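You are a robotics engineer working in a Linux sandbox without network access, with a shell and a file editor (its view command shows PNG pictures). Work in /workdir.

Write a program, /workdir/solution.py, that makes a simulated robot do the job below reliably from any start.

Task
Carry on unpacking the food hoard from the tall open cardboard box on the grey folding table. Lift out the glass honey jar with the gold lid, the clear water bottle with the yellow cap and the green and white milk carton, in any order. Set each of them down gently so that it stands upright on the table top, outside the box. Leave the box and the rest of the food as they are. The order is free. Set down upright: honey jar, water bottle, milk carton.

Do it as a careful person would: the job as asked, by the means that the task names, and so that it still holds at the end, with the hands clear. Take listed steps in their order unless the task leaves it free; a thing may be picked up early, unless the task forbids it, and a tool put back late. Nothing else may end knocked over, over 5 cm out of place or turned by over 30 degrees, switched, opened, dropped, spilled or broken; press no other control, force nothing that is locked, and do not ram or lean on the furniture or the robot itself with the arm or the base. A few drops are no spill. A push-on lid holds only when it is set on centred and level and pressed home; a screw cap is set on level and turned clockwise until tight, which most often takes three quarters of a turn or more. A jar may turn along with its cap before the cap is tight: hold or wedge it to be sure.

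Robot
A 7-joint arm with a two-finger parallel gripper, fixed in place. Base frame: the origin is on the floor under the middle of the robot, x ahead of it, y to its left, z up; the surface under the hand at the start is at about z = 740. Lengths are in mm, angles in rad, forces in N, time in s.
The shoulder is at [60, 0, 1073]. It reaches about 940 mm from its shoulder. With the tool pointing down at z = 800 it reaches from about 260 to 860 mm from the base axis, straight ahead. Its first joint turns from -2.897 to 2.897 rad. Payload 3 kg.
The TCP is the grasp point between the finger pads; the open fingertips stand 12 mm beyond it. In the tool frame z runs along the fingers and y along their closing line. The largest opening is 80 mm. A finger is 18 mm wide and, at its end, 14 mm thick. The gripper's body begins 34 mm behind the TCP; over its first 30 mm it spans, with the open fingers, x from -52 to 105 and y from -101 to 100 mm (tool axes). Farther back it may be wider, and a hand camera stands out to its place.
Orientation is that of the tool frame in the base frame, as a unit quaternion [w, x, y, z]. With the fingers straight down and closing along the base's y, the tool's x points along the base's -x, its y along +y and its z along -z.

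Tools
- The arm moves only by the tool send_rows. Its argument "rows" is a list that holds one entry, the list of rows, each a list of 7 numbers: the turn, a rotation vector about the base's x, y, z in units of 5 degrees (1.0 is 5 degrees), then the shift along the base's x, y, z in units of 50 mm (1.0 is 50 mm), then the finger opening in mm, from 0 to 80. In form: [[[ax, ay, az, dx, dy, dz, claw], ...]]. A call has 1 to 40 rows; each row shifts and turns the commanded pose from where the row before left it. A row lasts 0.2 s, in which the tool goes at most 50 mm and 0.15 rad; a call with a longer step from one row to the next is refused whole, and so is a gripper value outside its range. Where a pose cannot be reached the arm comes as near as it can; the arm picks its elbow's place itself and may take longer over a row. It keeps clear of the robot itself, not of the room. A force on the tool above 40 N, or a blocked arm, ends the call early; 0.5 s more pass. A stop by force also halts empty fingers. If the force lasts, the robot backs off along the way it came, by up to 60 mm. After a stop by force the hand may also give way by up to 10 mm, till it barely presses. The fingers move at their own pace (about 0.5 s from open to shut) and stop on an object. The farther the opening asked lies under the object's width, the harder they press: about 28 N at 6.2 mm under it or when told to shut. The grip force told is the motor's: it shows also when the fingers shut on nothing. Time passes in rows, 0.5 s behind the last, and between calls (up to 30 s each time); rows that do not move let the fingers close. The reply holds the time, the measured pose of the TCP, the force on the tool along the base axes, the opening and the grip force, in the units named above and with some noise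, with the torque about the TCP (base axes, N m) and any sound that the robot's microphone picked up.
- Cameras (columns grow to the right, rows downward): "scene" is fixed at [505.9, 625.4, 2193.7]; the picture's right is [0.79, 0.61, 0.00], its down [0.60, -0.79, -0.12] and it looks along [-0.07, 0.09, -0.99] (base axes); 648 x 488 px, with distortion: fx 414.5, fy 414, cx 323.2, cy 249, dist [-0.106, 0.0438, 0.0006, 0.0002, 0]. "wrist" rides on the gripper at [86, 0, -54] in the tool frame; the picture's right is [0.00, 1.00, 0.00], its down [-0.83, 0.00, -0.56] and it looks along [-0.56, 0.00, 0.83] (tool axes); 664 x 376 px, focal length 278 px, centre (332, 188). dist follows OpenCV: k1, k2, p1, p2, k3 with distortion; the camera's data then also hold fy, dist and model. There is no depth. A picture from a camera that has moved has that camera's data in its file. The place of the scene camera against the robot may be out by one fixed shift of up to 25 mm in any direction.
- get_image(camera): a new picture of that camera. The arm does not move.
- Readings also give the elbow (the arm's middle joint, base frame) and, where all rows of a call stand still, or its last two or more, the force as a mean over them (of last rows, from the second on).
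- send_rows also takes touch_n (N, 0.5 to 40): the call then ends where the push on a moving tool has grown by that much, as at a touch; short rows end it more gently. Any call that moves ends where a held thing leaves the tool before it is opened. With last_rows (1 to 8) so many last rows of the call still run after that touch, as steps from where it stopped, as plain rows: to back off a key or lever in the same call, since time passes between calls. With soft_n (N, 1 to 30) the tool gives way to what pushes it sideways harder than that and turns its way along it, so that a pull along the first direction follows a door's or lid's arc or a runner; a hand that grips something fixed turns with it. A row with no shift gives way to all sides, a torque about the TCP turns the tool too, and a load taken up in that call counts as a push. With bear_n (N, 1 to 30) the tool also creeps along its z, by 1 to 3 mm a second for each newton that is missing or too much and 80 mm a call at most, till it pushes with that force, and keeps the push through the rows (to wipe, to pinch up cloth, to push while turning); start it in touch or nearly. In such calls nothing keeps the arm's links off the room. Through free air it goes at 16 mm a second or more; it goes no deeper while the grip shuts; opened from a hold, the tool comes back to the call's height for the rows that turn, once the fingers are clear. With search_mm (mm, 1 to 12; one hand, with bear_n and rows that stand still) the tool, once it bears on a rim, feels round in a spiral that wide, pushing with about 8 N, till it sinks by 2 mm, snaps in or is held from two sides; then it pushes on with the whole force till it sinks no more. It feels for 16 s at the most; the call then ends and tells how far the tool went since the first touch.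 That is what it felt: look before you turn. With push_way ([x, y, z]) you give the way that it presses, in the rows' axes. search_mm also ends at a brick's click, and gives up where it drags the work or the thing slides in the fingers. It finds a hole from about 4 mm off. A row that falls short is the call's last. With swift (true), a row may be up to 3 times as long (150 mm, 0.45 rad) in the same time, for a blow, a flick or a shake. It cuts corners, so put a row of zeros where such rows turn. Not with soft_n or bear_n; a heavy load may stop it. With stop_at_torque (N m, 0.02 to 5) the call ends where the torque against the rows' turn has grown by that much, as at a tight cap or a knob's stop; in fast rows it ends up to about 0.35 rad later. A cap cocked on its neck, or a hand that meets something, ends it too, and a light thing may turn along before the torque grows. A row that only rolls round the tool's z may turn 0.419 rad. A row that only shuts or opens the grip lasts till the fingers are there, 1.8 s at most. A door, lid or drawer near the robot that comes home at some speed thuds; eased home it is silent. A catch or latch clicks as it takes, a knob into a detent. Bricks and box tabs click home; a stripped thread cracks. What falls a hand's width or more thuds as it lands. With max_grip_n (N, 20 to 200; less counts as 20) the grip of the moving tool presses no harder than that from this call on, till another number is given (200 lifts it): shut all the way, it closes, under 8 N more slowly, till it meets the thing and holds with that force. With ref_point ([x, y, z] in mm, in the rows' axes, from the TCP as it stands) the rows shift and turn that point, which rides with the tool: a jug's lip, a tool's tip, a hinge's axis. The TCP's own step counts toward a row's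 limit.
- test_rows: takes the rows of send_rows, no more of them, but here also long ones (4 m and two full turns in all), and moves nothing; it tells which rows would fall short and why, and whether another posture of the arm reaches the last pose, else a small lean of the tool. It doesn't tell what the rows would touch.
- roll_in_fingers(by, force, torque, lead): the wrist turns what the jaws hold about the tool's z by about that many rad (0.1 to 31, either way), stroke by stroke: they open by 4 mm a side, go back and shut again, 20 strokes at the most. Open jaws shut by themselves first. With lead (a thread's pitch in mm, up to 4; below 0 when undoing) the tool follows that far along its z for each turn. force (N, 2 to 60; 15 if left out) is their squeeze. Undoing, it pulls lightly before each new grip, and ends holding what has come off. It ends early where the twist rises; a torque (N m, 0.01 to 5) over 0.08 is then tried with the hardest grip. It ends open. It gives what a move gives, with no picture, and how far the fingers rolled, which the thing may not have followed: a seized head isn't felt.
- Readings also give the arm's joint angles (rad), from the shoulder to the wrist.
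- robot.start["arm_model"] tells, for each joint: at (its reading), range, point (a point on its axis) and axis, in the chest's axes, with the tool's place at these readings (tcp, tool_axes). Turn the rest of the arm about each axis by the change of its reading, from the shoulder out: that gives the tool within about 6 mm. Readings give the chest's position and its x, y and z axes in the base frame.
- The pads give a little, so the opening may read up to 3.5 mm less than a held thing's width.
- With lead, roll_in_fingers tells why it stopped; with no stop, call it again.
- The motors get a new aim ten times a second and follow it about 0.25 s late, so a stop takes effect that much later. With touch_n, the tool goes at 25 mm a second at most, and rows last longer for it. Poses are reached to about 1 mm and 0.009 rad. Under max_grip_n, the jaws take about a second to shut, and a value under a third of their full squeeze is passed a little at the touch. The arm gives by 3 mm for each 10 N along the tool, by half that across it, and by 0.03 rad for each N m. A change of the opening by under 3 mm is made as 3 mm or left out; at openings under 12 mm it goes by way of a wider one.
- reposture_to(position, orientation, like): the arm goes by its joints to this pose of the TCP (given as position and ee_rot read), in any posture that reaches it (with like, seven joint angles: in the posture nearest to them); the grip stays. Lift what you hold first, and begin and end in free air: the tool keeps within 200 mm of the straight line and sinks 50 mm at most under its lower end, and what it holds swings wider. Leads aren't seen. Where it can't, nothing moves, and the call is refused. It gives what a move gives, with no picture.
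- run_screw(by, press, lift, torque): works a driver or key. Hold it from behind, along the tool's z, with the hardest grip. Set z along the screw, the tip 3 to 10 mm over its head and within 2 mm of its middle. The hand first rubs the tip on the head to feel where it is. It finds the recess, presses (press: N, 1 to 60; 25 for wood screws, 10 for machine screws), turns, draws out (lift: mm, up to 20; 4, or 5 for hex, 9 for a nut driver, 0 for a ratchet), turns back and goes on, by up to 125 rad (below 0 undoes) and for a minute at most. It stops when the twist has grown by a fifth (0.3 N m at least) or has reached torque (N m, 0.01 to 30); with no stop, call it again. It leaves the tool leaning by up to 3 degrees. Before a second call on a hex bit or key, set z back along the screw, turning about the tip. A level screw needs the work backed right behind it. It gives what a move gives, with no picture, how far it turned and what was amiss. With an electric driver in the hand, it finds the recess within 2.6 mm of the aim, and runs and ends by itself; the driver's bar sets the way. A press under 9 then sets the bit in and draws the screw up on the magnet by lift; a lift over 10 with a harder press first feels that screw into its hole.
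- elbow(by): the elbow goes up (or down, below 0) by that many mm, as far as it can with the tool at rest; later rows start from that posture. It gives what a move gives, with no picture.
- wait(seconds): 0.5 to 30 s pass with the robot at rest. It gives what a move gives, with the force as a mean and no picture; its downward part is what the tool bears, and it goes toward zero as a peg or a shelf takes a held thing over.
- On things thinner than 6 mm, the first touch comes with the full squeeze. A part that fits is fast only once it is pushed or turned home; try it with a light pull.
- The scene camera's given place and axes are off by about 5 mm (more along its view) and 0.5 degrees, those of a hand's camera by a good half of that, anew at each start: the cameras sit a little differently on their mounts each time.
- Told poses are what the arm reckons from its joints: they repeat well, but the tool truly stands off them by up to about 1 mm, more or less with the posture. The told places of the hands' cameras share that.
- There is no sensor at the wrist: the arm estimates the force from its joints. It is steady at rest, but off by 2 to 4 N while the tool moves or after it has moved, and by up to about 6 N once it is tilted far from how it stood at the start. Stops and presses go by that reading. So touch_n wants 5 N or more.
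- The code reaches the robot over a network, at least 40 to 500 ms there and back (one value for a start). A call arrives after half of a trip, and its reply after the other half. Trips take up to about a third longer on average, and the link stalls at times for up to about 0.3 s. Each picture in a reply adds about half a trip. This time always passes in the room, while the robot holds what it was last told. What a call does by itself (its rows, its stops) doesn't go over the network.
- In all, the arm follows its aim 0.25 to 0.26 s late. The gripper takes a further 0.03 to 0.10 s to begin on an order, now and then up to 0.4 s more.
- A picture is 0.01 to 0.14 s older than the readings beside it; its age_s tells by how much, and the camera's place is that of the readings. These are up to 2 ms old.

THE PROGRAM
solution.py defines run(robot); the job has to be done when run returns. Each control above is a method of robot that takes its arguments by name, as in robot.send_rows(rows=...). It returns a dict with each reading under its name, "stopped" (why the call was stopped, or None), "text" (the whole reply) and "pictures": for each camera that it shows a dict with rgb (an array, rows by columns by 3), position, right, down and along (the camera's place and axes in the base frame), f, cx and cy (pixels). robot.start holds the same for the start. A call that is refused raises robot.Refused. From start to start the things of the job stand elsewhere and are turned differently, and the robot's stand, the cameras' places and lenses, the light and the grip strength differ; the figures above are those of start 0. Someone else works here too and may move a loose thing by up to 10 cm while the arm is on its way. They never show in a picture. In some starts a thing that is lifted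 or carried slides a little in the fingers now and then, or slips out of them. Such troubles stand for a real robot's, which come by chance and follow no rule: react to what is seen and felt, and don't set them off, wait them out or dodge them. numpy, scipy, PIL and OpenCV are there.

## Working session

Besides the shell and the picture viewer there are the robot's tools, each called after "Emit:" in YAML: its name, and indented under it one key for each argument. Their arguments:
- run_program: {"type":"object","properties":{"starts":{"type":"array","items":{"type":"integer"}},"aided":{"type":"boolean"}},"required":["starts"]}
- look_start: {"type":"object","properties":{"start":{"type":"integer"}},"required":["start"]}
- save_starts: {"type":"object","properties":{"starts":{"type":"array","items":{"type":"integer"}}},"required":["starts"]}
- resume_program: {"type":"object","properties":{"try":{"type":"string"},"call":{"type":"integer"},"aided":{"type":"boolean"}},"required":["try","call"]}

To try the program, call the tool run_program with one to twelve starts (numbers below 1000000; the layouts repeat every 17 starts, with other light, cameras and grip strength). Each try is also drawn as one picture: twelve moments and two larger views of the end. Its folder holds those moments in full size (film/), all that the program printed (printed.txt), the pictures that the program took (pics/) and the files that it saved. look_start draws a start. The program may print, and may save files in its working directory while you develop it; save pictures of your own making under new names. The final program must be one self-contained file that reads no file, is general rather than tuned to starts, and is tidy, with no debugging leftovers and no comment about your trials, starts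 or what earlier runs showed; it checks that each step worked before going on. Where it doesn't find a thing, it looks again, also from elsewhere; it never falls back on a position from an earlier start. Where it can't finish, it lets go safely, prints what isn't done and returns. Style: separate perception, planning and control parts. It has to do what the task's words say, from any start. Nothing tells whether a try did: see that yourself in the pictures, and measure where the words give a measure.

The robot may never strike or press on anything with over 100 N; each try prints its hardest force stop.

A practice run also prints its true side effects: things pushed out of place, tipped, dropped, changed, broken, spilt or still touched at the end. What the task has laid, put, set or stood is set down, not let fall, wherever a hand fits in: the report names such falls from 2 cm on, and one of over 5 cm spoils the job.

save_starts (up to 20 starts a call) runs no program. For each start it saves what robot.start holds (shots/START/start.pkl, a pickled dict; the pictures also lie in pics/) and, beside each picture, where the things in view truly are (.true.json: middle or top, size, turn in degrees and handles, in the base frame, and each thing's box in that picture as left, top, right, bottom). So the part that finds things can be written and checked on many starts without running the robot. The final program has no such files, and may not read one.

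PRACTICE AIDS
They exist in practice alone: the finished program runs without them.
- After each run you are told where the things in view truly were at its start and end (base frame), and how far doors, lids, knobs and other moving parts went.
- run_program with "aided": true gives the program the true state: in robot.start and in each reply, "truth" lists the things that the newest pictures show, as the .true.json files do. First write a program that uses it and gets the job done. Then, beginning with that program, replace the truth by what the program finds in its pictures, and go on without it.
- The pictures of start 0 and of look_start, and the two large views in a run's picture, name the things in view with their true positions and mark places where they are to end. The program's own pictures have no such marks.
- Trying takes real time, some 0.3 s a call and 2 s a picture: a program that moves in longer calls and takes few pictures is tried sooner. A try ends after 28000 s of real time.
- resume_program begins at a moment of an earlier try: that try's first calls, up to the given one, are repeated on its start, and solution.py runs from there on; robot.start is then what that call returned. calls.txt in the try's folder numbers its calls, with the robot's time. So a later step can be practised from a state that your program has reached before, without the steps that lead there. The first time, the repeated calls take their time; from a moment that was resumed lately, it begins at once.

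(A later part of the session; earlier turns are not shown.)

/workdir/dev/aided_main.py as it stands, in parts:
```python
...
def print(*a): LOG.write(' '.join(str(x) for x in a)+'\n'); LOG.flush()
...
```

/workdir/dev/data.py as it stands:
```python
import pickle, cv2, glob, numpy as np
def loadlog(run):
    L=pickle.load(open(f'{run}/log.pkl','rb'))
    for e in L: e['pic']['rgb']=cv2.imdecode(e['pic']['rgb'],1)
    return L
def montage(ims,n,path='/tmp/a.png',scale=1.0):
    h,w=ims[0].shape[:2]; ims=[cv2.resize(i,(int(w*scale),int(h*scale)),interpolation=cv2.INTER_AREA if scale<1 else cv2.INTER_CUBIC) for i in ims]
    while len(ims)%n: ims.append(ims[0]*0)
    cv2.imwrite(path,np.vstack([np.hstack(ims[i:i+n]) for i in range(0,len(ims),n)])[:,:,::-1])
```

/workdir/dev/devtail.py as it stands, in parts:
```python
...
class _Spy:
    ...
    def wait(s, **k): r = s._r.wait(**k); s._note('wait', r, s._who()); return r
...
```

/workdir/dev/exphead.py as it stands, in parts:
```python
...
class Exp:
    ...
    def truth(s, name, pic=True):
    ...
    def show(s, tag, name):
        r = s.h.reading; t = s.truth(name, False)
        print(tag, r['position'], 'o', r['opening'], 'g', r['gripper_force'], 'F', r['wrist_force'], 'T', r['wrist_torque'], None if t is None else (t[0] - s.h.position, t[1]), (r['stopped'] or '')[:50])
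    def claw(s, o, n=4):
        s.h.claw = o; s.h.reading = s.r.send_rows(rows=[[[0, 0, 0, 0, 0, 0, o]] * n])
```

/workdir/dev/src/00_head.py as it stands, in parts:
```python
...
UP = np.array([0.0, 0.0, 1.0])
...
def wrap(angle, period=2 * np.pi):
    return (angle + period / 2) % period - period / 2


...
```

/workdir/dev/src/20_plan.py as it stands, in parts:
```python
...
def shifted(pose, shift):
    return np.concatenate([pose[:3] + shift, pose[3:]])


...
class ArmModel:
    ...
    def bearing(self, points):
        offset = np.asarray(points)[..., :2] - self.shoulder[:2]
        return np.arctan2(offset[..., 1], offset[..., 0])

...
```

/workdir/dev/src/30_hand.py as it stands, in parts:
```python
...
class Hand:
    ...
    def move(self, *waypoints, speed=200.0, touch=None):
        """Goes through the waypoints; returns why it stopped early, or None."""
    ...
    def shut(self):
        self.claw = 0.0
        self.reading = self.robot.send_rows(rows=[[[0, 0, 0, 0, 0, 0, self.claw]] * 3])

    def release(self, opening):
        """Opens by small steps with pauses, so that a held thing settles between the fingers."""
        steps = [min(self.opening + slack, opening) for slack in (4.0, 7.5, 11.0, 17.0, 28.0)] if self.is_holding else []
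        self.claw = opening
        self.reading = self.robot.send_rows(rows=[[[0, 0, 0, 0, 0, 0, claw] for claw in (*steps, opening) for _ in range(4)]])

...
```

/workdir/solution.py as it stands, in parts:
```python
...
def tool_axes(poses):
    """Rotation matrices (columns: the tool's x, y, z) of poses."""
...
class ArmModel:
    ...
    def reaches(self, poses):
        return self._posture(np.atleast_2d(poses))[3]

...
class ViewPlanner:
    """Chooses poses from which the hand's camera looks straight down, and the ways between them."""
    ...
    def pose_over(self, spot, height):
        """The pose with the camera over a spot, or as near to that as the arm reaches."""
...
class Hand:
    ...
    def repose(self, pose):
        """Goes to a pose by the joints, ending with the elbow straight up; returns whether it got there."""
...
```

View /tmp/a.png

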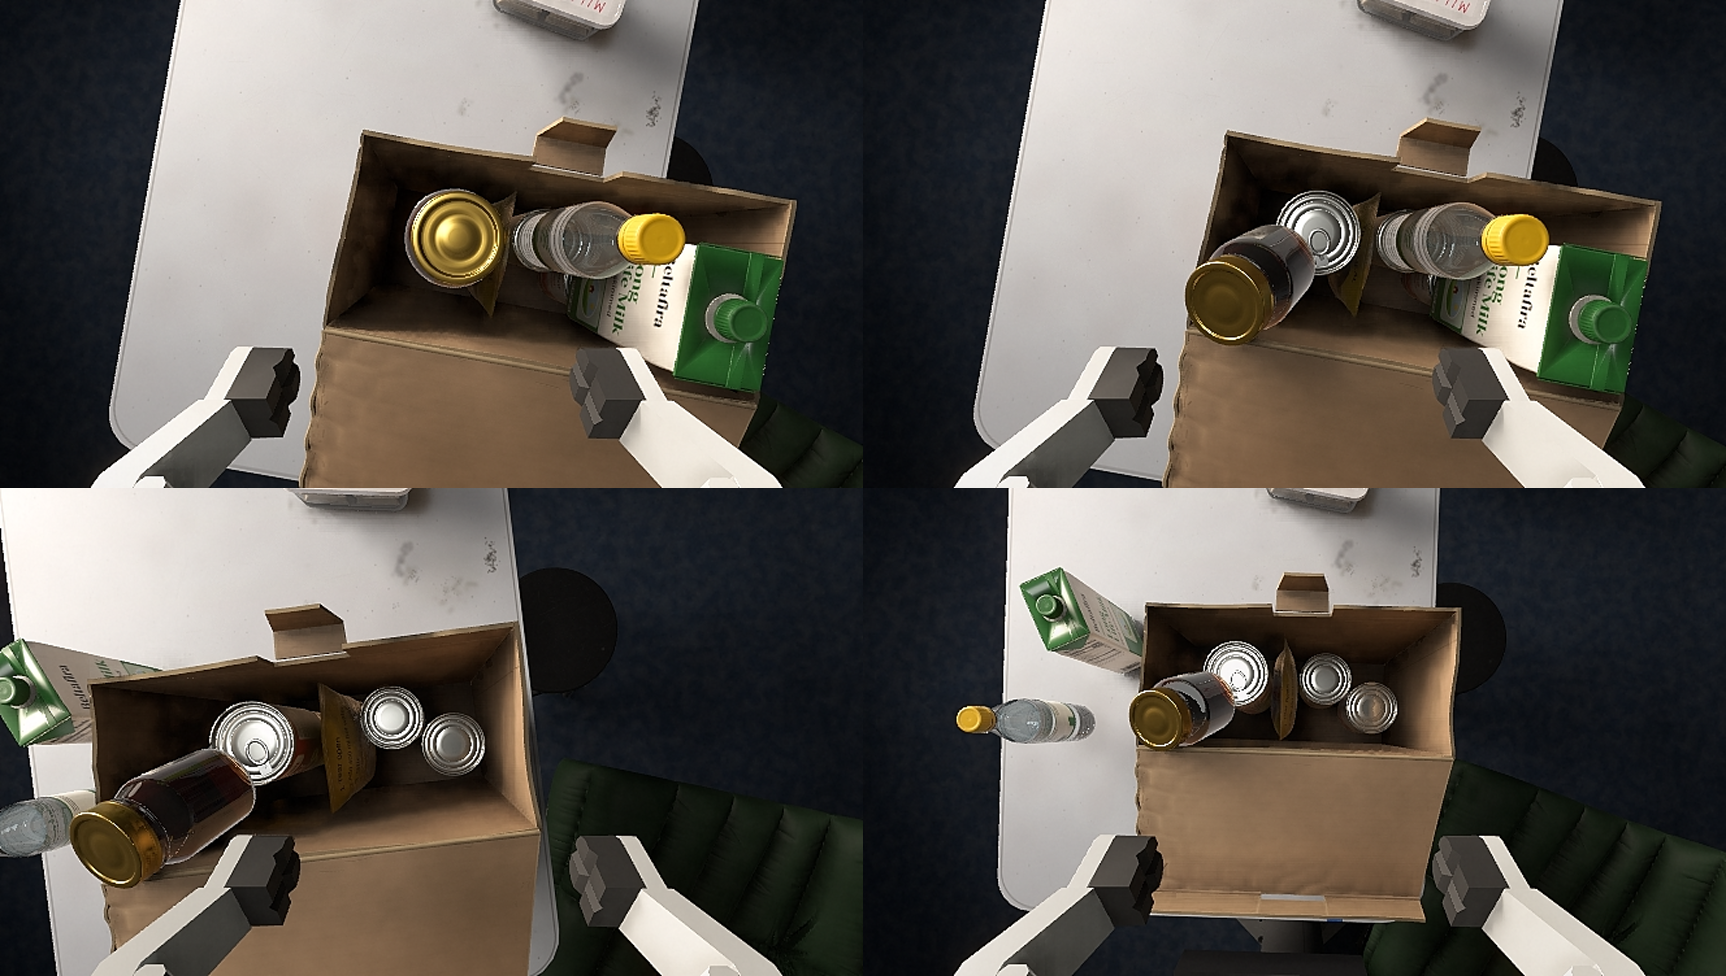

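```bash
cd /workdir; python - <<'E'
import sys; sys.path.insert(0,'dev')
from data import *
ims=[]
for s in (0,5,7,9):
    L=loadlog(f'runs/028_start{s}')
    known={}
    for e in L:
        for t in e['truth'] or []:
            if t['name'] in ('honey jar','water bottle','long life milk carton'): known[t['name']]=t
    print(s,[(t['name'][:5],t['centre'],t['yaw'],t['tilt']) for t in known.values()])
    sel=[e for e in L[-14:] if e['cam']=='wrist' and any(t['name'] in known and t.get('tilt',0)>60 for t in e['truth'] or [])]
    print([(e['tag'][-22:],np.round(e['position']).tolist()) for e in sel])
    ims+= [e['pic']['rgb'] for e in sel[:1]+sel[-1:]]
montage(ims,2,scale=1.1)
E
```

```text
0 [('honey', [219.0, 720.0, 788.0], -134.0, 0), ('water', [-61.0, 607.0, 771.0], -165.0, 90), ('long ', [381.0, 680.0, 841.0], -161.0, 0)]
[('y/look_again/box_views', [444.0, 420.0, 1187.0]), ('till_there/still_there', [357.0, 622.0, 985.0]), ('rvey_table/table_views', [570.0, 615.0, 1287.0]), ('rvey_table/table_views', [223.0, 597.0, 1287.0]), ('rvey_table/table_views', [103.0, 537.0, 1288.0]), ('survey/survey_box', [502.0, 359.0, 1287.0]), ('y/survey_box/box_views', [599.0, 345.0, 1187.0]), ('y/survey_box/box_views', [475.0, 460.0, 1187.0]), ('look_again/table_views', [272.0, 592.0, 1187.0]), ('look_again/table_views', [180.0, 617.0, 1187.0]), ('y/look_again/box_views', [515.0, 490.0, 1187.0]), ('y/look_again/box_views', [630.0, 369.0, 1187.0]), ('y/look_again/box_views', [556.0, 298.0, 1187.0]), ('y/look_again/box_views', [443.0, 421.0, 1187.0])]
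5 [('honey', [60.0, 579.0, 788.0], -150.0, 0), ('water', [127.0, 624.0, 771.0], 62.0, 90), ('long ', [311.0, 782.0, 785.0], -153.0, 90)]
[('y/survey_box/box_views', [372.0, 557.0, 1187.0]), ('y/survey_box/box_views', [500.0, 449.0, 1187.0]), ('look_again/table_views', [108.0, 537.0, 1188.0]), ('look_again/table_views', [95.0, 548.0, 1187.0]), ('y/look_again/box_views', [412.0, 593.0, 1187.0]), ('y/look_again/box_views', [532.0, 473.0, 1187.0]), ('y/look_again/box_views', [461.0, 403.0, 1188.0]), ('y/look_again/box_views', [340.0, 518.0, 1187.0]), ('look_again/table_views', [287.0, 628.0, 1187.0]), ('look_again/table_views', [196.0, 654.0, 1187.0]), ('y/look_again/box_views', [411.0, 593.0, 1187.0]), ('y/look_again/box_views', [532.0, 473.0, 1188.0]), ('y/look_again/box_views', [461.0, 404.0, 1187.0]), ('y/look_again/box_views', [341.0, 517.0, 1187.0])]
7 [('honey', [160.0, 758.0, 788.0], -121.0, 0), ('water', [336.0, 870.0, 772.0], 50.0, 90), ('long ', [258.0, 602.0, 785.0], 172.0, 90)]
[('y/survey_box/box_views', [558.0, 462.0, 1188.0]), ('y/survey_box/box_views', [430.0, 570.0, 1187.0]), ('look_again/table_views', [220.0, 701.0, 1186.0]), ('look_again/table_views', [126.0, 715.0, 1187.0]), ('y/look_again/box_views', [468.0, 604.0, 1187.0]), ('y/look_again/box_views', [591.0, 485.0, 1187.0]), ('y/look_again/box_views', [520.0, 415.0, 1188.0]), ('y/look_again/box_views', [400.0, 530.0, 1188.0]), ('look_again/table_views', [197.0, 470.0, 1188.0]), ('look_again/table_views', [135.0, 483.0, 1188.0]), ('y/look_again/box_views', [470.0, 603.0, 1187.0]), ('y/look_again/box_views', [592.0, 484.0, 1187.0]), ('y/look_again/box_views', [520.0, 414.0, 1187.0]), ('y/look_again/box_views', [398.0, 530.0, 1187.0])]
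9 [('honey', [200.0, 660.0, 788.0], -146.0, 0), ('water', [286.0, 807.0, 772.0], -161.0, 90), ('long ', [179.0, 460.0, 841.0], -105.0, 0)]
[('y/look_again/box_views', [500.0, 464.0, 1187.0]), ('till_there/still_there', [196.0, 442.0, 984.0]), ('rvey_table/table_views', [124.0, 505.0, 1287.0]), ('rvey_table/table_views', [238.0, 593.0, 1287.0]), ('rvey_table/table_views', [523.0, 651.0, 1287.0]), ('survey/survey_box', [556.0, 402.0, 1288.0]), ('y/survey_box/box_views', [653.0, 388.0, 1187.0]), ('y/survey_box/box_views', [530.0, 503.0, 1187.0]), ('look_again/table_views', [334.0, 532.0, 1187.0]), ('look_again/table_views', [247.0, 569.0, 1187.0]), ('y/look_again/box_views', [571.0, 535.0, 1187.0]), ('y/look_again/box_views', [687.0, 411.0, 1187.0]), ('y/look_again/box_views', [621.0, 346.0, 1187.0]), ('y/look_again/box_views', [500.0, 464.0, 1186.0])]
```

View /tmp/a.png

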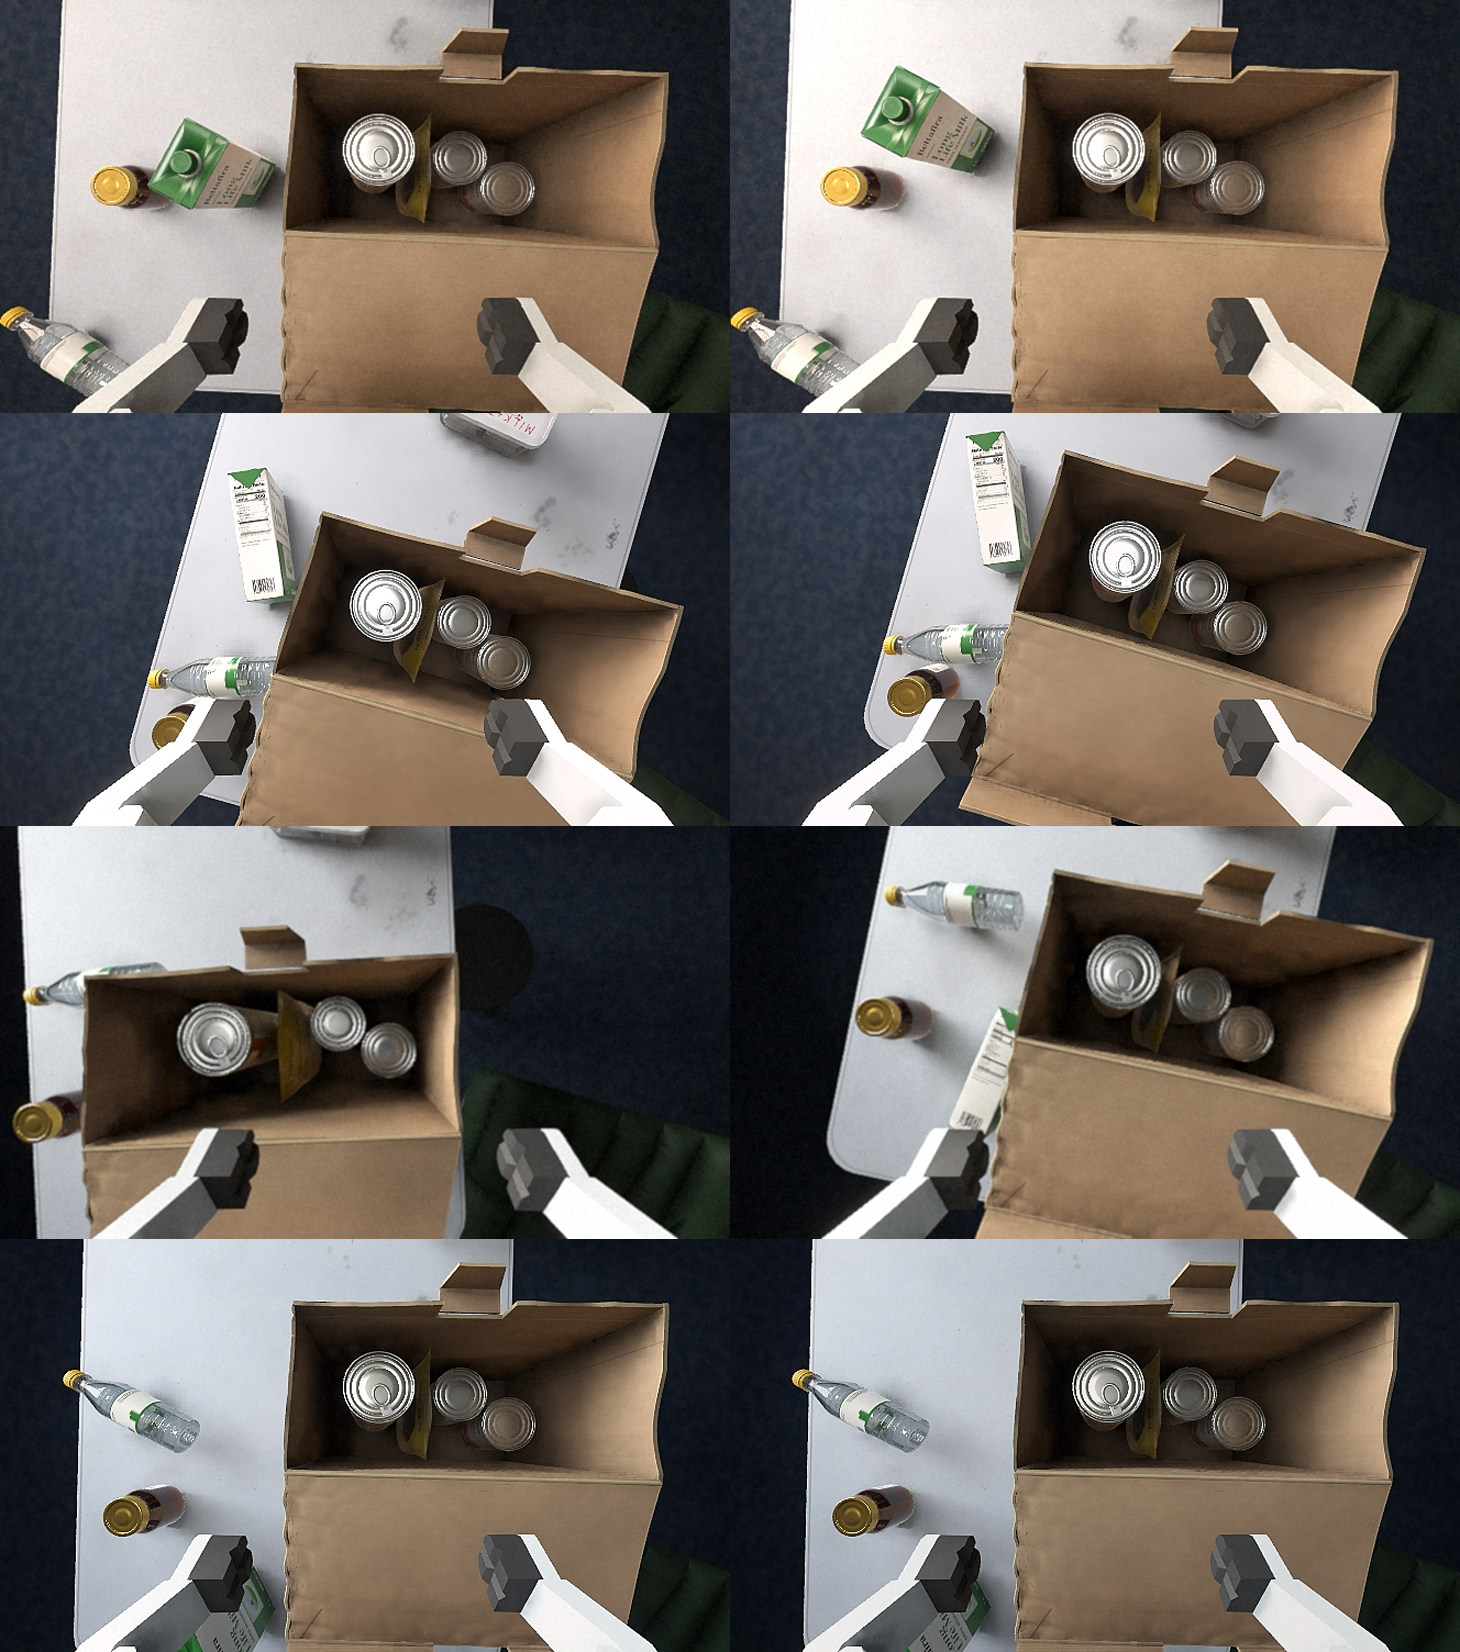

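```bash
cd /workdir; grep -H "left the tool" runs/0*/log.txt | grep -v FORCED | grep " o [0-9]\.[0-9] " | cut -c1-170; echo; cat dev/slides.py; sed -n 1,60p runs/019_*/printed.txt | cut -c1-200 | tail -30
```

```text
runs/011_start0/log.txt:  58 lift rows t113 [519.4, 478.4, 1119.5] o 5.9 g 0.1 F [0.4, -1.4, 0.3]  jar rel [  -2   -1 -108] foot 963 tilt 0 stopped in row 6: the held thi
runs/011_start0/log.txt:  91 deliver rows t186 [189.5, 620.6, 1058.3] o 0.0 g 22.0 F [0.2, 0.0, 1.0]  stopped in row 16: the held thing left the tool; the commanded pose 
runs/013_start13/log.txt:  36 lift rows t82 [500.4, 448.8, 1122.9] o 0.0 g 20.9 F [-0.9, 0.4, -0.7] q3 0.0  jar rel [   0   -2 -112] foot 963 tilt 0 stopped in row 6: the
runs/016_start12/log.txt:  99 lift rows t174 [635.6, -80.0, 1138.9] o 0.0 g 32.2 F [0.5, 0.0, 0.0] q3 -0.1  car rel [  -4    0 -184] foot 853 tilt 0 stopped in row 6: the
runs/016_start17/log.txt:  29 deliver rows t56 [366.8, 681.2, 985.1] o 0.0 g 30.9 F [-0.3, 0.1, -0.2] q3 0.1  bot rel [   1   -8 -138] foot 740 tilt 1 stopped in row 27: 
runs/020_start37/log.txt:  28 lift rows t55 [223.6, -811.5, 1125.7] o 0.0 g 16.3 F [1.6, -0.9, -0.8] q3 0.3  jar rel [   0    0 -115] foot 963 tilt 0 stopped in row 5: th
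runs/020_start37/log.txt:  121 lift rows t261 [244.3, -641.7, 1136.7] o 0.0 g 16.5 F [0.6, 2.2, -1.3] q3 0.1  car rel [   3   -1 -182] foot 853 tilt 0 stopped in row 7: t
runs/020_start40/log.txt:  29 lift rows t57 [611.4, 629.9, 1143.8] o 0.0 g 27.3 F [1.2, -1.6, 0.5] q3 0.1  jar rel [   1  -27 -133] foot 963 tilt 0 stopped in row 7: the 
runs/028_start10/log.txt:  27 lift rows t45 [656.5, 91.5, 1138.3] o 0.0 g 19.4 F [-0.4, -0.7, -1.1] q3 0.1  stopped in row 7: the held thing left the tool; the commanded 
runs/028_start10/log.txt:  139 lift rows t269 [652.2, 293.3, 986.5] o 0.0 g 23.9 F [1.2, -1.1, 0.7] q3 0.5  car rel [   0   13 -146] foot 740 tilt 0 stopped in row 5: the

import re,sys,glob
for r in sorted(sum([glob.glob(p) for p in sys.argv[1:]],[])):
    blocks=re.split(r'(?m)^(?=HANDLE)',open(r+'/log.txt').read())[1:]
    for b in blocks:
        h=b.split('\n')[0]; name=h.split()[2][:3]
        rows=[(l.split()[1],float(re.search(r' o (\S+)',l)[1]),re.search(name+r' rel \[([^\]]*)\] foot (\d+) tilt (\d+)',l)) for l in b.split('\n')[1:] if ' rows ' in l and 'survey' not in l]
        rows=[(w,o,[int(x) for x in m[1].split()],int(m[3])) for w,o,m in rows if m]
        take=[x for x in rows if x[0]=='take']; low=[x for x in rows if x[0]=='deliver/lower']; go=[x for x in rows if x[0]=='let_go']
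        if not (take and low): continue
        slide=take[-1][2][2]-low[-1][2][2]; mt=max(x[3] for x in rows)
        if slide>2 or mt>2 or (go and max(abs(v) for v in go[-1][2][:2])>7):
            print(r[5:],name,re.search(r'lean \d+',h)[0],re.search(r'short \S+',h)[0],'open',[x[1] for x in rows if x[0] in('lift','deliver')],'z',[x[2][2] for x in rows if x[0] in('lift','deliver')],'slide',slide,'tilt',[x[3] for x in rows[3:]],'end',go[-1][2][:2] if go else None)
[293. 599. 775.] 90 [337. 589. 775.] [ 1.  -0.2  0. ] [ 189.2  620.5 1128.4    1.4    0. ]
[338.  588.8 778.   -3.4   0. ] -257.62141858490577
at [338.2, 588.6, 777.8] o 79.7 g 0.1 F [0.9, 0.6, 2.5] T [0.04, 0.11, -0.15] (array([-45.2,  10.4,  -2.8]), 90) 
grip [338.0, 588.5, 778.0] o 58.3 g 8.0 F [1.3, -2.4, 1.7] T [0.15, -0.02, -0.05] (array([-45. ,  10.5,  -3. ]), 90) 
arc 20 [331.8, 590.0, 813.7] o 58.3 g 9.1 F [0.3, -0.9, -2.7] T [0.13, -0.18, -0.16] (array([-41.8,  10. , -23.7]), 65) 
arc 45 [310.9, 595.0, 852.4] o 58.3 g 9.2 F [-0.4, -2.9, -4.6] T [0.44, -0.02, -0.06] (array([ -0.9,   0. , -53.4]), 1) 
arc 70 [279.3, 601.7, 877.4] o 58.3 g 8.0 F [-1.4, -1.5, -6.2] T [0.05, -0.21, -0.18] (array([ -0.3,   0.3, -53.4]), 1) 
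arc 90 [248.2, 609.4, 884.2] o 58.3 g 8.1 F [-0.7, -2.3, -4.5] T [0.45, -0.06, -0.03] (array([ -0.2,  -0.4, -54.2]), 1) 
up [248.6, 609.0, 903.6] o 58.3 g 8.4 F [-1.0, -1.3, -2.9] T [0.18, -0.16, -0.17] (array([ -0.6,   1. , -53.6]), 1) 
```

```bash
cd /workdir; cat dev/exp.sh dev/explib.py dev/exphead.py; sed -n '/^def run/,$p' runs/019_*/solution.py | tail -32; tail -3 runs/028_start9/calls.txt; ls runs | grep -E "^019|^017"
```

```text
#!/bin/bash
cd /workdir; cat dev/src/00_head.py dev/src/10_see.py dev/src/20_plan.py dev/src/30_hand.py dev/exphead.py - > solution.py
import numpy as np, cv2, pickle
from scipy.spatial.transform import Rotation as Rot

def q2R(q):
    return Rot.from_quat([q[1], q[2], q[3], q[0]]).as_matrix()
def R2q(R):
    x,y,z,w = Rot.from_matrix(R).as_quat(); return [w,x,y,z]
def tool_R(az, tilt):
    """tool x (camera side) points along azimuth az; fingers lean toward az by tilt"""
    d = np.array([np.cos(az), np.sin(az), 0.]); up = np.array([0,0,1.])
    z = d*np.sin(tilt) - up*np.cos(tilt); x = d*np.cos(tilt) + up*np.sin(tilt)
    return np.column_stack([x, np.cross(z, x), z])
class Arm:
    def __init__(s, robot):
        s.r = robot; s.last = robot.start; s.claw = 80.
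    @property
    def p(s): return np.array(s.last['position'], float)
    @property
    def R(s): return q2R(s.last['ee_rot'])
    def move(s, p, R=None, step=45., claw=None, tail=0, **kw):
        if R is None: R = s.R
        if claw is not None: s.claw = claw
        d = np.array(p, float) - s.p; rv = Rot.from_matrix(R @ s.R.T).as_rotvec()
        n = int(max(1, np.ceil(np.linalg.norm(d)/step), np.ceil(np.linalg.norm(rv)/0.14)))
        row = list(np.degrees(rv)/5/n) + list(d/50/n) + [s.claw]
        rows = [[float(v) for v in row]]*n + [[0,0,0,0,0,0,s.claw]]*tail
        while rows:
            s.last = s.r.send_rows(rows=[rows[:40]], **kw); rows = rows[40:]
            if s.last['stopped']: break
        l = s.last
        print('move', np.round(p,1), '->', l['position'], 'rot err %.3f'%np.linalg.norm(Rot.from_matrix(R @ s.R.T).as_rotvec()), l['stopped'], 'F', l['wrist_force'], 'T', l['wrist_torque'], l['opening'], l['gripper_force'], l['joint angles'], 't', l['time_s'], list(l.get('pictures',{})))
        return l
    def spin_to(s, p, az, tilt):
        # turn about z the way that lowers joint 7
        x = s.R[:,0]; a0 = np.arctan2(x[1], x[0]); q7 = s.last['joint angles'][6]
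        da = (az - a0 + np.pi) % (2*np.pi) - np.pi
        if q7 + da > 2.0: da -= 2*np.pi
        print('da', da, q7)
        p0 = s.p
        s.move((p0+np.array(p))/2, tool_R(a0+da/2, tilt/2))
        s.move(p, tool_R(az, tilt))
def thing(reply, name):
    for t in reply['truth']:
        if t['name']==name: return t

import pickle
class Exp:
    def __init__(s, robot):
        np.set_printoptions(suppress=True, precision=1, linewidth=200)
        s.r = robot; s.arm = ArmModel(pickle.load(open('/workdir/shots/0/start.pkl', 'rb'))); s.h = Hand(robot, s.arm); s.known = {}
        s.h.claw = 0.0 if robot.start['gripper_force'] > 5 else robot.start['opening']
    def truth(s, name, pic=True):
        T = s.r.get_image(camera='wrist')['truth'] + s.r.get_image(camera='scene')['truth'] if pic else s.h.reading['truth']
        t = [t for t in T if name in t['name']]
        if not t: return None
        t = t[0]; c = np.array(t['centre'], float)
        lids = [np.array(l['centre'], float) for l in T if l['name'] == 'lid']
        want = {'jar': 44, 'bottle': 104, 'carton': 100}[name]
        lids = [l for l in lids if abs(np.linalg.norm(l - c) - want) < 5]
        return c, t['tilt'], (lids[0] if lids else None)
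    def show(s, tag, name):
        r = s.h.reading; t = s.truth(name, False)
        print(tag, r['position'], 'o', r['opening'], 'g', r['gripper_force'], 'F', r['wrist_force'], 'T', r['wrist_torque'], None if t is None else (t[0] - s.h.position, t[1]), (r['stopped'] or '')[:50])
    def claw(s, o, n=4):
        s.h.claw = o; s.h.reading = s.r.send_rows(rows=[[[0, 0, 0, 0, 0, 0, o]] * n])
def run(robot):
    e=Exp(robot); h=e.h
    c,tilt,lid=e.truth('jar'); d=(lid-c)*[1,1,0]; d/=np.linalg.norm(d); print(c,tilt,lid,d,h.pose)
    b=e.arm.bearing(lid); hd=np.arctan2(-d[1],-d[0]); hd=b-2.3+wrap(hd-b+2.3)
    g=np.array([*(lid+3*UP+1*d),hd,0]); print(g, np.degrees(hd-b))
    h.move(shifted(g,350*UP)); h.move(shifted(g,60*UP)); h.move(g,speed=15,touch=7); e.show('at','jar')
    e.claw(62); e.claw(56.5); e.show('grip','jar')
    R=92
    for th in (20,45,70,90):
        p=shifted(g,R*np.sin(np.radians(th))*UP*1.15-d*R*(1-np.cos(np.radians(th))))
        h.move(p,speed=30); e.show('arc %d'%th,'jar')
    h.move(shifted(p,20*UP),speed=30); e.show('up','jar')
233 420.4 s get_image
234 422.7 s reposture_to
235 422.9 s get_image
017_start17
019_start0
```

```bash
cd /workdir; dev/exp.sh <<'E'
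def run(robot):
    e=Exp(robot); h=e.h
    c,tilt,lid=e.truth('bottle'); d=(lid-c)*[1,1,0]; d/=np.linalg.norm(d); print(c,tilt,lid,d,h.pose)
    b=e.arm.bearing(lid); hd=np.arctan2(-d[1],-d[0]); hd=b-1.3+wrap(hd-b+1.3,np.pi)
    g=np.array([*(lid+3*UP-6*d),hd,0]); print(g, np.degrees(hd-b))
    h.move(shifted(g,400*UP)); h.move(shifted(g,60*UP)); h.move(g,speed=15,touch=7); e.show('at','bottle')
    h.shut(); e.show('grip','bottle')
    for z in (40,80,120,160,200,240,280):
        h.move(shifted(g,z*UP),speed=40); e.show('up %d'%z,'bottle')
    h.reading=robot.wait(seconds=2); e.show('wait','bottle')
    w=h.opening
    e.claw(w+1.5); e.show('relax','bottle')
    h.reading=robot.wait(seconds=2); e.show('wait','bottle')
    h.shut(); e.show('shut','bottle')
    h.move(shifted(g,150*UP),speed=14,touch=7); e.show('down','bottle')
    h.release(80); e.show('rel','bottle'); h.move(shifted(h.pose,70*UP)); e.show('end','bottle')
E
```

```text
(no output)
```

Emit:
resume_program:
  try: "028_start9"
  call: 234
  aided: true

```text
start 9: the program crashed; ended at 424 s after 2 calls; force stops 0; side effects: water tipped; water was dropped, not set down; milk was dropped, not set down; water bottle was let fall 42 cm into its place; long life milk carton was let fall 35 cm into its place; picture: runs/029_start9/film.png
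truly, at the start (base frame, mm): honey jar middle [576.0, 523.0, 1011.0], turned -135.0 degrees; folding table top [590.0, 739.0, 740.0], turned -135.0 degrees; water bottle middle [672.0, 454.0, 960.0], turned -135.0 degrees; long life milk carton middle [693.0, 377.0, 955.0], turned -135.0 degrees; tuck flap middle [464.0, 322.0, 1047.0], turned to 3.0 degrees (shut 0.0, open 90.0); cardboard box lid middle [521.0, 369.0, 1029.0], turned to 180.1 degrees (shut 0.0, open 180.0); lid middle [576.0, 522.0, 1056.0], turned -135.0 degrees; lid middle [693.0, 377.0, 1054.0], turned -135.0 degrees; lid middle [672.0, 454.0, 1063.0], turned -135.0 degrees
truly, at the end (base frame, mm): honey jar middle [200.0, 660.0, 788.0], turned -146.0 degrees; folding table top [590.0, 739.0, 740.0], turned -135.0 degrees; water bottle middle [286.0, 807.0, 772.0], turned -161.0 degrees; long life milk carton middle [179.0, 460.0, 841.0], turned -105.0 degrees; cardboard box lid middle [521.0, 369.0, 1028.0], turned to 180.4 degrees (shut 0.0, open 180.0); tuck flap middle [464.0, 322.0, 1046.0], turned to 3.0 degrees (shut 0.0, open 90.0); locking tongue middle [696.0, 533.0, 1017.0], turned to -6.0 degrees (shut 0.0, open 60.0); locking tab middle [687.0, 525.0, 1001.0], turned to -0.1 degrees (shut 0.0, open 90.0); can of kidney beans middle [579.0, 527.0, 908.0], turned -25.0 degrees; tall cardboard box middle [625.0, 465.0, 885.0], turned -135.0 degrees; trail meal pouch middle [612.0, 478.0, 838.0], turned -135.0 degrees; can of kidney beans middle [579.0, 528.0, 798.0], turned -95.0 degrees; lid middle [179.0, 460.0, 941.0], turned -105.0 degrees; can of tomatoes middle [672.0, 454.0, 798.0], turned -135.0 degrees; can of tomatoes middle [693.0, 377.0, 798.0], turned -135.0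 degrees
truly, parts that move: tuck flap turns from 0 (shut) to 90 (open) degrees: 3 at the start, 3 to 3 on the way, 3 at the end; cardboard box lid turns from 0 (shut) to 180 (open) degrees: 180.1 at the start, 180.1 to 180.4 on the way, 180.4 at the end; locking tongue turns from 0 (shut) to 60 (open) degrees: -6 at the start, -6 to -6 on the way, -6 at the end; locking tab turns from 0 (shut) to 90 (open) degrees: -0 at the start, -0.1 to -0 on the way, -0.1 at the end
Traceback (most recent call last):
  File "solution.py", line 1111, in run
    c,tilt,lid=e.truth('bottle'); d=(lid-c)*[1,1,0]; d/=np.linalg.norm(d); print(c,tilt,lid,d,h.pose)
                                     ~~~^~
TypeError: unsupported operand type(s) for -: 'NoneType' and 'float'
```

```bash
cd /workdir; python - <<'E'
s=open('solution.py').read()
s=s.replace("    c,tilt,lid=e.truth('bottle');","    h.repose(ViewPlanner(e.arm).pose_over(np.array([250.,830.]),1280.))\n    c,tilt,lid=e.truth('bottle');")
open('solution.py','w').write(s)
E
```

```text
(no output)
```

Emit:
resume_program:
  try: "028_start9"
  call: 234
  aided: true

```text
start 9: the program ran to its end; ended at 473 s after 21 calls; force stops 0; side effects: water tipped; water was dropped, not set down; milk was dropped, not set down; water bottle was let fall 42 cm into its place; long life milk carton was let fall 35 cm into its place; picture: runs/030_start9/film.png
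truly, at the start (base frame, mm): honey jar middle [576.0, 523.0, 1011.0], turned -135.0 degrees; folding table top [590.0, 739.0, 740.0], turned -135.0 degrees; water bottle middle [672.0, 454.0, 960.0], turned -135.0 degrees; long life milk carton middle [693.0, 377.0, 955.0], turned -135.0 degrees; tuck flap middle [464.0, 322.0, 1047.0], turned to 3.0 degrees (shut 0.0, open 90.0); cardboard box lid middle [521.0, 369.0, 1029.0], turned to 180.1 degrees (shut 0.0, open 180.0); lid middle [576.0, 522.0, 1056.0], turned -135.0 degrees; lid middle [693.0, 377.0, 1054.0], turned -135.0 degrees; lid middle [672.0, 454.0, 1063.0], turned -135.0 degrees
truly, at the end (base frame, mm): honey jar middle [200.0, 660.0, 788.0], turned -146.0 degrees; folding table top [590.0, 739.0, 740.0], turned -135.0 degrees; water bottle middle [286.0, 807.0, 772.0], turned -161.0 degrees; long life milk carton middle [179.0, 460.0, 841.0], turned -105.0 degrees; lid middle [200.0, 660.0, 832.0], turned -146.0 degrees; lid middle [252.0, 905.0, 772.0], turned -161.0 degrees; lid middle [179.0, 460.0, 941.0], turned -105.0 degrees
truly, parts that move: tuck flap turns from 0 (shut) to 90 (open) degrees: 3 at the start, 3 to 3 on the way, 3 at the end; cardboard box lid turns from 0 (shut) to 180 (open) degrees: 180.1 at the start, 180.1 to 180.4 on the way, 180.4 at the end; locking tongue turns from 0 (shut) to 60 (open) degrees: -6 at the start, -6 to -6 on the way, -6 at the end; locking tab turns from 0 (shut) to 90 (open) degrees: -0.1 at the start, -0.1 to -0.1 on the way, -0.1 at the end
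[286. 807. 772.] 90 [252. 905. 772.] [-0.3  0.9  0. ] [ 241.2  787.9 1186.9    1.3    0.6]
[254.  899.3 775.   -1.2   0. ] -148.89316212419467
at [240.9, 808.8, 1119.5] o 79.9 g 0.0 F [2.3, 1.1, -1.3] T [0.21, 0.12, -0.01] (array([  45.1,   -1.8, -347.5]), 90) 
grip [240.9, 808.8, 1119.5] o 0.0 g 18.2 F [2.4, 1.0, -1.4] T [0.22, 0.12, -0.01] (array([  45.1,   -1.8, -347.5]), 90) 
up 40 [240.3, 807.7, 1115.6] o 0.0 g 18.4 F [3.4, 0.8, -2.2] T [-0.02, 0.06, -0.04] (array([  45.7,   -0.7, -343.6]), 90) 
up 80 [240.1, 806.0, 1113.2] o 0.0 g 18.3 F [2.9, 1.5, -1.5] T [0.25, 0.24, -0.16] (array([  45.9,    1. , -341.2]), 90) 
up 120 [240.0, 804.6, 1108.2] o 0.0 g 17.7 F [3.5, 0.8, -1.5] T [0.04, 0.09, -0.01] (array([  46. ,    2.4, -336.2]), 90) 
up 160 [240.3, 803.7, 1105.3] o 0.0 g 18.0 F [2.2, 0.2, -1.0] T [0.1, 0.12, 0.0] (array([  45.7,    3.3, -333.3]), 90) 
up 200 [238.5, 797.5, 1091.2] o 0.0 g 17.8 F [3.8, -0.7, -0.6] T [0.36, 0.15, 0.04] (array([  47.5,    9.5, -319.2]), 90) 
up 240 [238.1, 796.2, 1089.6] o 0.0 g 18.3 F [2.6, 0.7, -1.2] T [0.02, 0.16, -0.12] (array([  47.9,   10.8, -317.6]), 90) 
up 280 [237.8, 794.0, 1087.0] o 0.0 g 17.6 F [3.5, 0.4, -0.8] T [0.14, 0.26, -0.05] (array([  48.2,   13. , -315. ]), 90) 
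wait [237.9, 794.0, 1087.1] o 0.0 g 17.4 F [3.7, 0.6, -0.8] T [0.13, 0.28, -0.06] (array([  48.1,   13. , -315.1]), 90) 
relax [237.9, 794.0, 1087.1] o 0.0 g 17.7 F [3.4, 0.6, -0.6] T [0.12, 0.26, -0.05] (array([  48.1,   13. , -315.1]), 90) 
wait [237.9, 794.0, 1087.1] o 0.0 g 18.1 F [3.5, 0.5, -0.8] T [0.14, 0.27, -0.05] (array([  48.1,   13. , -315.1]), 90) 
shut [237.9, 794.0, 1087.1] o 0.0 g 18.0 F [3.7, 0.5, -0.7] T [0.14, 0.29, -0.05] (array([  48.1,   13. , -315.1]), 90) 
down [236.0, 784.9, 1054.5] o 0.0 g 17.7 F [1.6, 1.2, -0.9] T [0.04, 0.11, -0.16] (array([  50. ,   22.1, -282.5]), 90) 
rel [236.0, 784.9, 1054.3] o 79.9 g 0.1 F [1.5, 1.3, -0.6] T [0.03, 0.12, -0.17] (array([  50. ,   22.1, -282.3]), 90) 
end [236.3, 785.3, 1055.6] o 79.9 g 0.0 F [0.7, 1.7, -0.8] T [-0.01, 0.03, -0.33] (array([  49.7,   21.7, -283.6]), 90)
```

```bash
cd /workdir; python - <<'E'
s=open('solution.py').read()
s=s.replace("hd=b-1.3+wrap(hd-b+1.3,np.pi)","hd=b+wrap(hd-b,np.pi)")
s=s.replace("g=np.array([*(lid+3*UP-6*d),hd,0]);","g=np.array([*(lid-6*d-3*tool_axes([0,0,0,hd,.7])[:,2]),hd,.7]); print(e.arm.reaches(g));")
s=s.replace("h.move(shifted(g,400*UP)); ","h.move(shifted(g,300*UP)); ")
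open('solution.py','w').write(s)
E
```

```text
(no output)
```

Emit:
resume_program:
  try: "028_start9"
  call: 234
  aided: true

```text
start 9: the program ran to its end; ended at 460 s after 21 calls; force stops 0; side effects: water tipped; water was dropped, not set down; milk was dropped, not set down; water bottle was let fall 42 cm into its place; long life milk carton was let fall 35 cm into its place; picture: runs/031_start9/film.png
truly, at the start (base frame, mm): honey jar middle [576.0, 523.0, 1011.0], turned -135.0 degrees; folding table top [590.0, 739.0, 740.0], turned -135.0 degrees; water bottle middle [672.0, 454.0, 960.0], turned -135.0 degrees; long life milk carton middle [693.0, 377.0, 955.0], turned -135.0 degrees; tuck flap middle [464.0, 322.0, 1047.0], turned to 3.0 degrees (shut 0.0, open 90.0); cardboard box lid middle [521.0, 369.0, 1029.0], turned to 180.1 degrees (shut 0.0, open 180.0); lid middle [576.0, 522.0, 1056.0], turned -135.0 degrees; lid middle [693.0, 377.0, 1054.0], turned -135.0 degrees; lid middle [672.0, 454.0, 1063.0], turned -135.0 degrees
truly, at the end (base frame, mm): honey jar middle [200.0, 660.0, 788.0], turned -146.0 degrees; folding table top [590.0, 739.0, 740.0], turned -135.0 degrees; water bottle middle [286.0, 807.0, 772.0], turned -161.0 degrees; long life milk carton middle [179.0, 460.0, 841.0], turned -105.0 degrees; lid middle [252.0, 905.0, 772.0], turned -161.0 degrees; lid middle [200.0, 660.0, 832.0], turned -146.0 degrees
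truly, parts that move: tuck flap turns from 0 (shut) to 90 (open) degrees: 3 at the start, 3 to 3 on the way, 3 at the end; cardboard box lid turns from 0 (shut) to 180 (open) degrees: 180.1 at the start, 180.1 to 180.4 on the way, 180.4 at the end; locking tongue turns from 0 (shut) to 60 (open) degrees: -6 at the start, -6 to -6 on the way, -6 at the end; locking tab turns from 0 (shut) to 90 (open) degrees: -0.1 at the start, -0.1 to -0.1 on the way, -0.1 at the end
[286. 807. 772.] 90 [252. 905. 772.] [-0.3  0.9  0. ] [ 240.7  788.1 1186.5    1.3    0.6]
[False]
[254.6 897.5 774.3   1.9   0.7] 31.106837875805333
at [251.4, 885.3, 932.8] o 79.9 g 0.1 F [3.5, 1.0, 1.1] T [0.15, 0.29, 0.33] (array([  34.6,  -78.3, -160.8]), 90) 
grip [251.3, 885.1, 932.9] o 0.0 g 18.2 F [3.3, 0.8, -0.6] T [0.08, 0.34, 0.34] (array([  34.7,  -78.1, -160.9]), 90) 
up 40 [252.3, 883.9, 924.9] o 0.0 g 18.4 F [2.9, -0.8, -0.3] T [0.17, 0.22, 0.29] (array([  33.7,  -76.9, -152.9]), 90) 
up 80 [252.4, 883.2, 917.0] o 0.0 g 17.4 F [2.9, 1.1, 0.3] T [-0.06, 0.26, 0.53] (array([  33.6,  -76.2, -145. ]), 90) 
up 120 [251.5, 883.4, 915.2] o 0.0 g 18.4 F [2.8, 0.1, 0.1] T [0.21, 0.09, 0.31] (array([  34.5,  -76.4, -143.2]), 90) 
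up 160 [251.5, 883.6, 917.5] o 0.0 g 17.8 F [3.0, 0.0, -0.3] T [0.23, 0.2, 0.29] (array([  34.5,  -76.6, -145.5]), 90) 
up 200 [251.6, 883.5, 923.6] o 0.0 g 17.9 F [2.5, 0.6, 0.5] T [0.13, 0.28, 0.34] (array([  34.4,  -76.5, -151.6]), 90) 
up 240 [251.6, 884.4, 939.7] o 0.0 g 17.7 F [2.6, -0.4, -0.5] T [0.28, 0.32, 0.21] (array([  34.4,  -77.4, -167.7]), 90) 
up 280 [251.6, 884.6, 962.0] o 0.0 g 17.7 F [1.6, -0.8, -0.8] T [0.38, 0.18, 0.06] (array([  34.4,  -77.6, -190. ]), 90) 
wait [251.6, 884.6, 961.9] o 0.0 g 17.9 F [1.5, -0.7, -0.7] T [0.37, 0.17, 0.05] (array([  34.4,  -77.6, -189.9]), 90) 
relax [251.6, 884.6, 961.9] o 0.0 g 18.0 F [1.6, -0.8, -0.7] T [0.38, 0.18, 0.05] (array([  34.4,  -77.6, -189.9]), 90) 
wait [251.6, 884.6, 961.9] o 0.0 g 17.8 F [1.8, -1.0, -0.5] T [0.38, 0.2, 0.06] (array([  34.4,  -77.6, -189.9]), 90) 
shut [251.6, 884.6, 961.9] o 0.0 g 18.0 F [1.6, -0.7, -0.7] T [0.37, 0.18, 0.05] (array([  34.4,  -77.6, -189.9]), 90) 
down [251.8, 884.4, 956.6] o 0.0 g 18.0 F [1.8, 1.3, -0.5] T [0.11, 0.2, 0.26] (array([  34.2,  -77.4, -184.6]), 90) 
rel [251.8, 884.4, 956.7] o 79.9 g 0.0 F [2.1, 1.5, -0.9] T [0.12, 0.23, 0.28] (array([  34.2,  -77.4, -184.7]), 90) 
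end [251.1, 882.0, 1026.9] o 79.9 g 0.0 F [4.6, 0.0, -1.4] T [0.18, 0.34, 0.3] (array([  34.9,  -75. , -254.9]), 90)
```

```bash
cd /workdir; head -3 runs/019_start0/calls.txt; tail -3 runs/019_start0/calls.txt; wc -l runs/019_start0/calls.txt runs/011_start0/calls.txt; diff <(cut -d' ' -f1,2 runs/019_start0/calls.txt) <(cut -d' ' -f1,2 runs/011_start0/calls.txt) | head -3; dev/exp.sh <<'E'
def run(robot):
    e=Exp(robot); h=e.h
    c,tilt,lid=e.truth('jar'); d=(lid-c)*[1,1,0]; d/=np.linalg.norm(d); print(c,tilt,lid,d,h.pose)
    b=e.arm.bearing(lid); hd=np.arctan2(-d[1],-d[0]); hd=b-1.3+wrap(hd-b+1.3,np.pi)
    g=np.array([*(lid+4*UP-3*d),hd,0]); print(g, np.degrees(hd-b))
    h.claw=80
    h.move(shifted(g,350*UP)); h.move(shifted(g,60*UP)); h.move(g,speed=15,touch=7); e.show('at','jar')
    h.shut(); e.show('grip','jar')
    for z in (30,60,90,130):
        h.move(shifted(g,z*UP),speed=40); e.show('up %d'%z,'jar')
    h.reading=robot.wait(seconds=2); e.show('wait','jar')
    w=h.opening
    for dw in (-5,-3,-2,-1):
        e.claw(w+dw,8); e.show('relax %d'%dw,'jar')
        h.shut(); e.show('shut','jar')
E
```

```text
1 0.1 s get_image
2 7.8 s send_rows
3 7.9 s get_image
104 217.7 s send_rows
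105 219.9 s send_rows
106 221.7 s send_rows
 106 runs/019_start0/calls.txt
 179 runs/011_start0/calls.txt
 285 total
94,106c94,179
< 94 189.2
< 95 189.4
```

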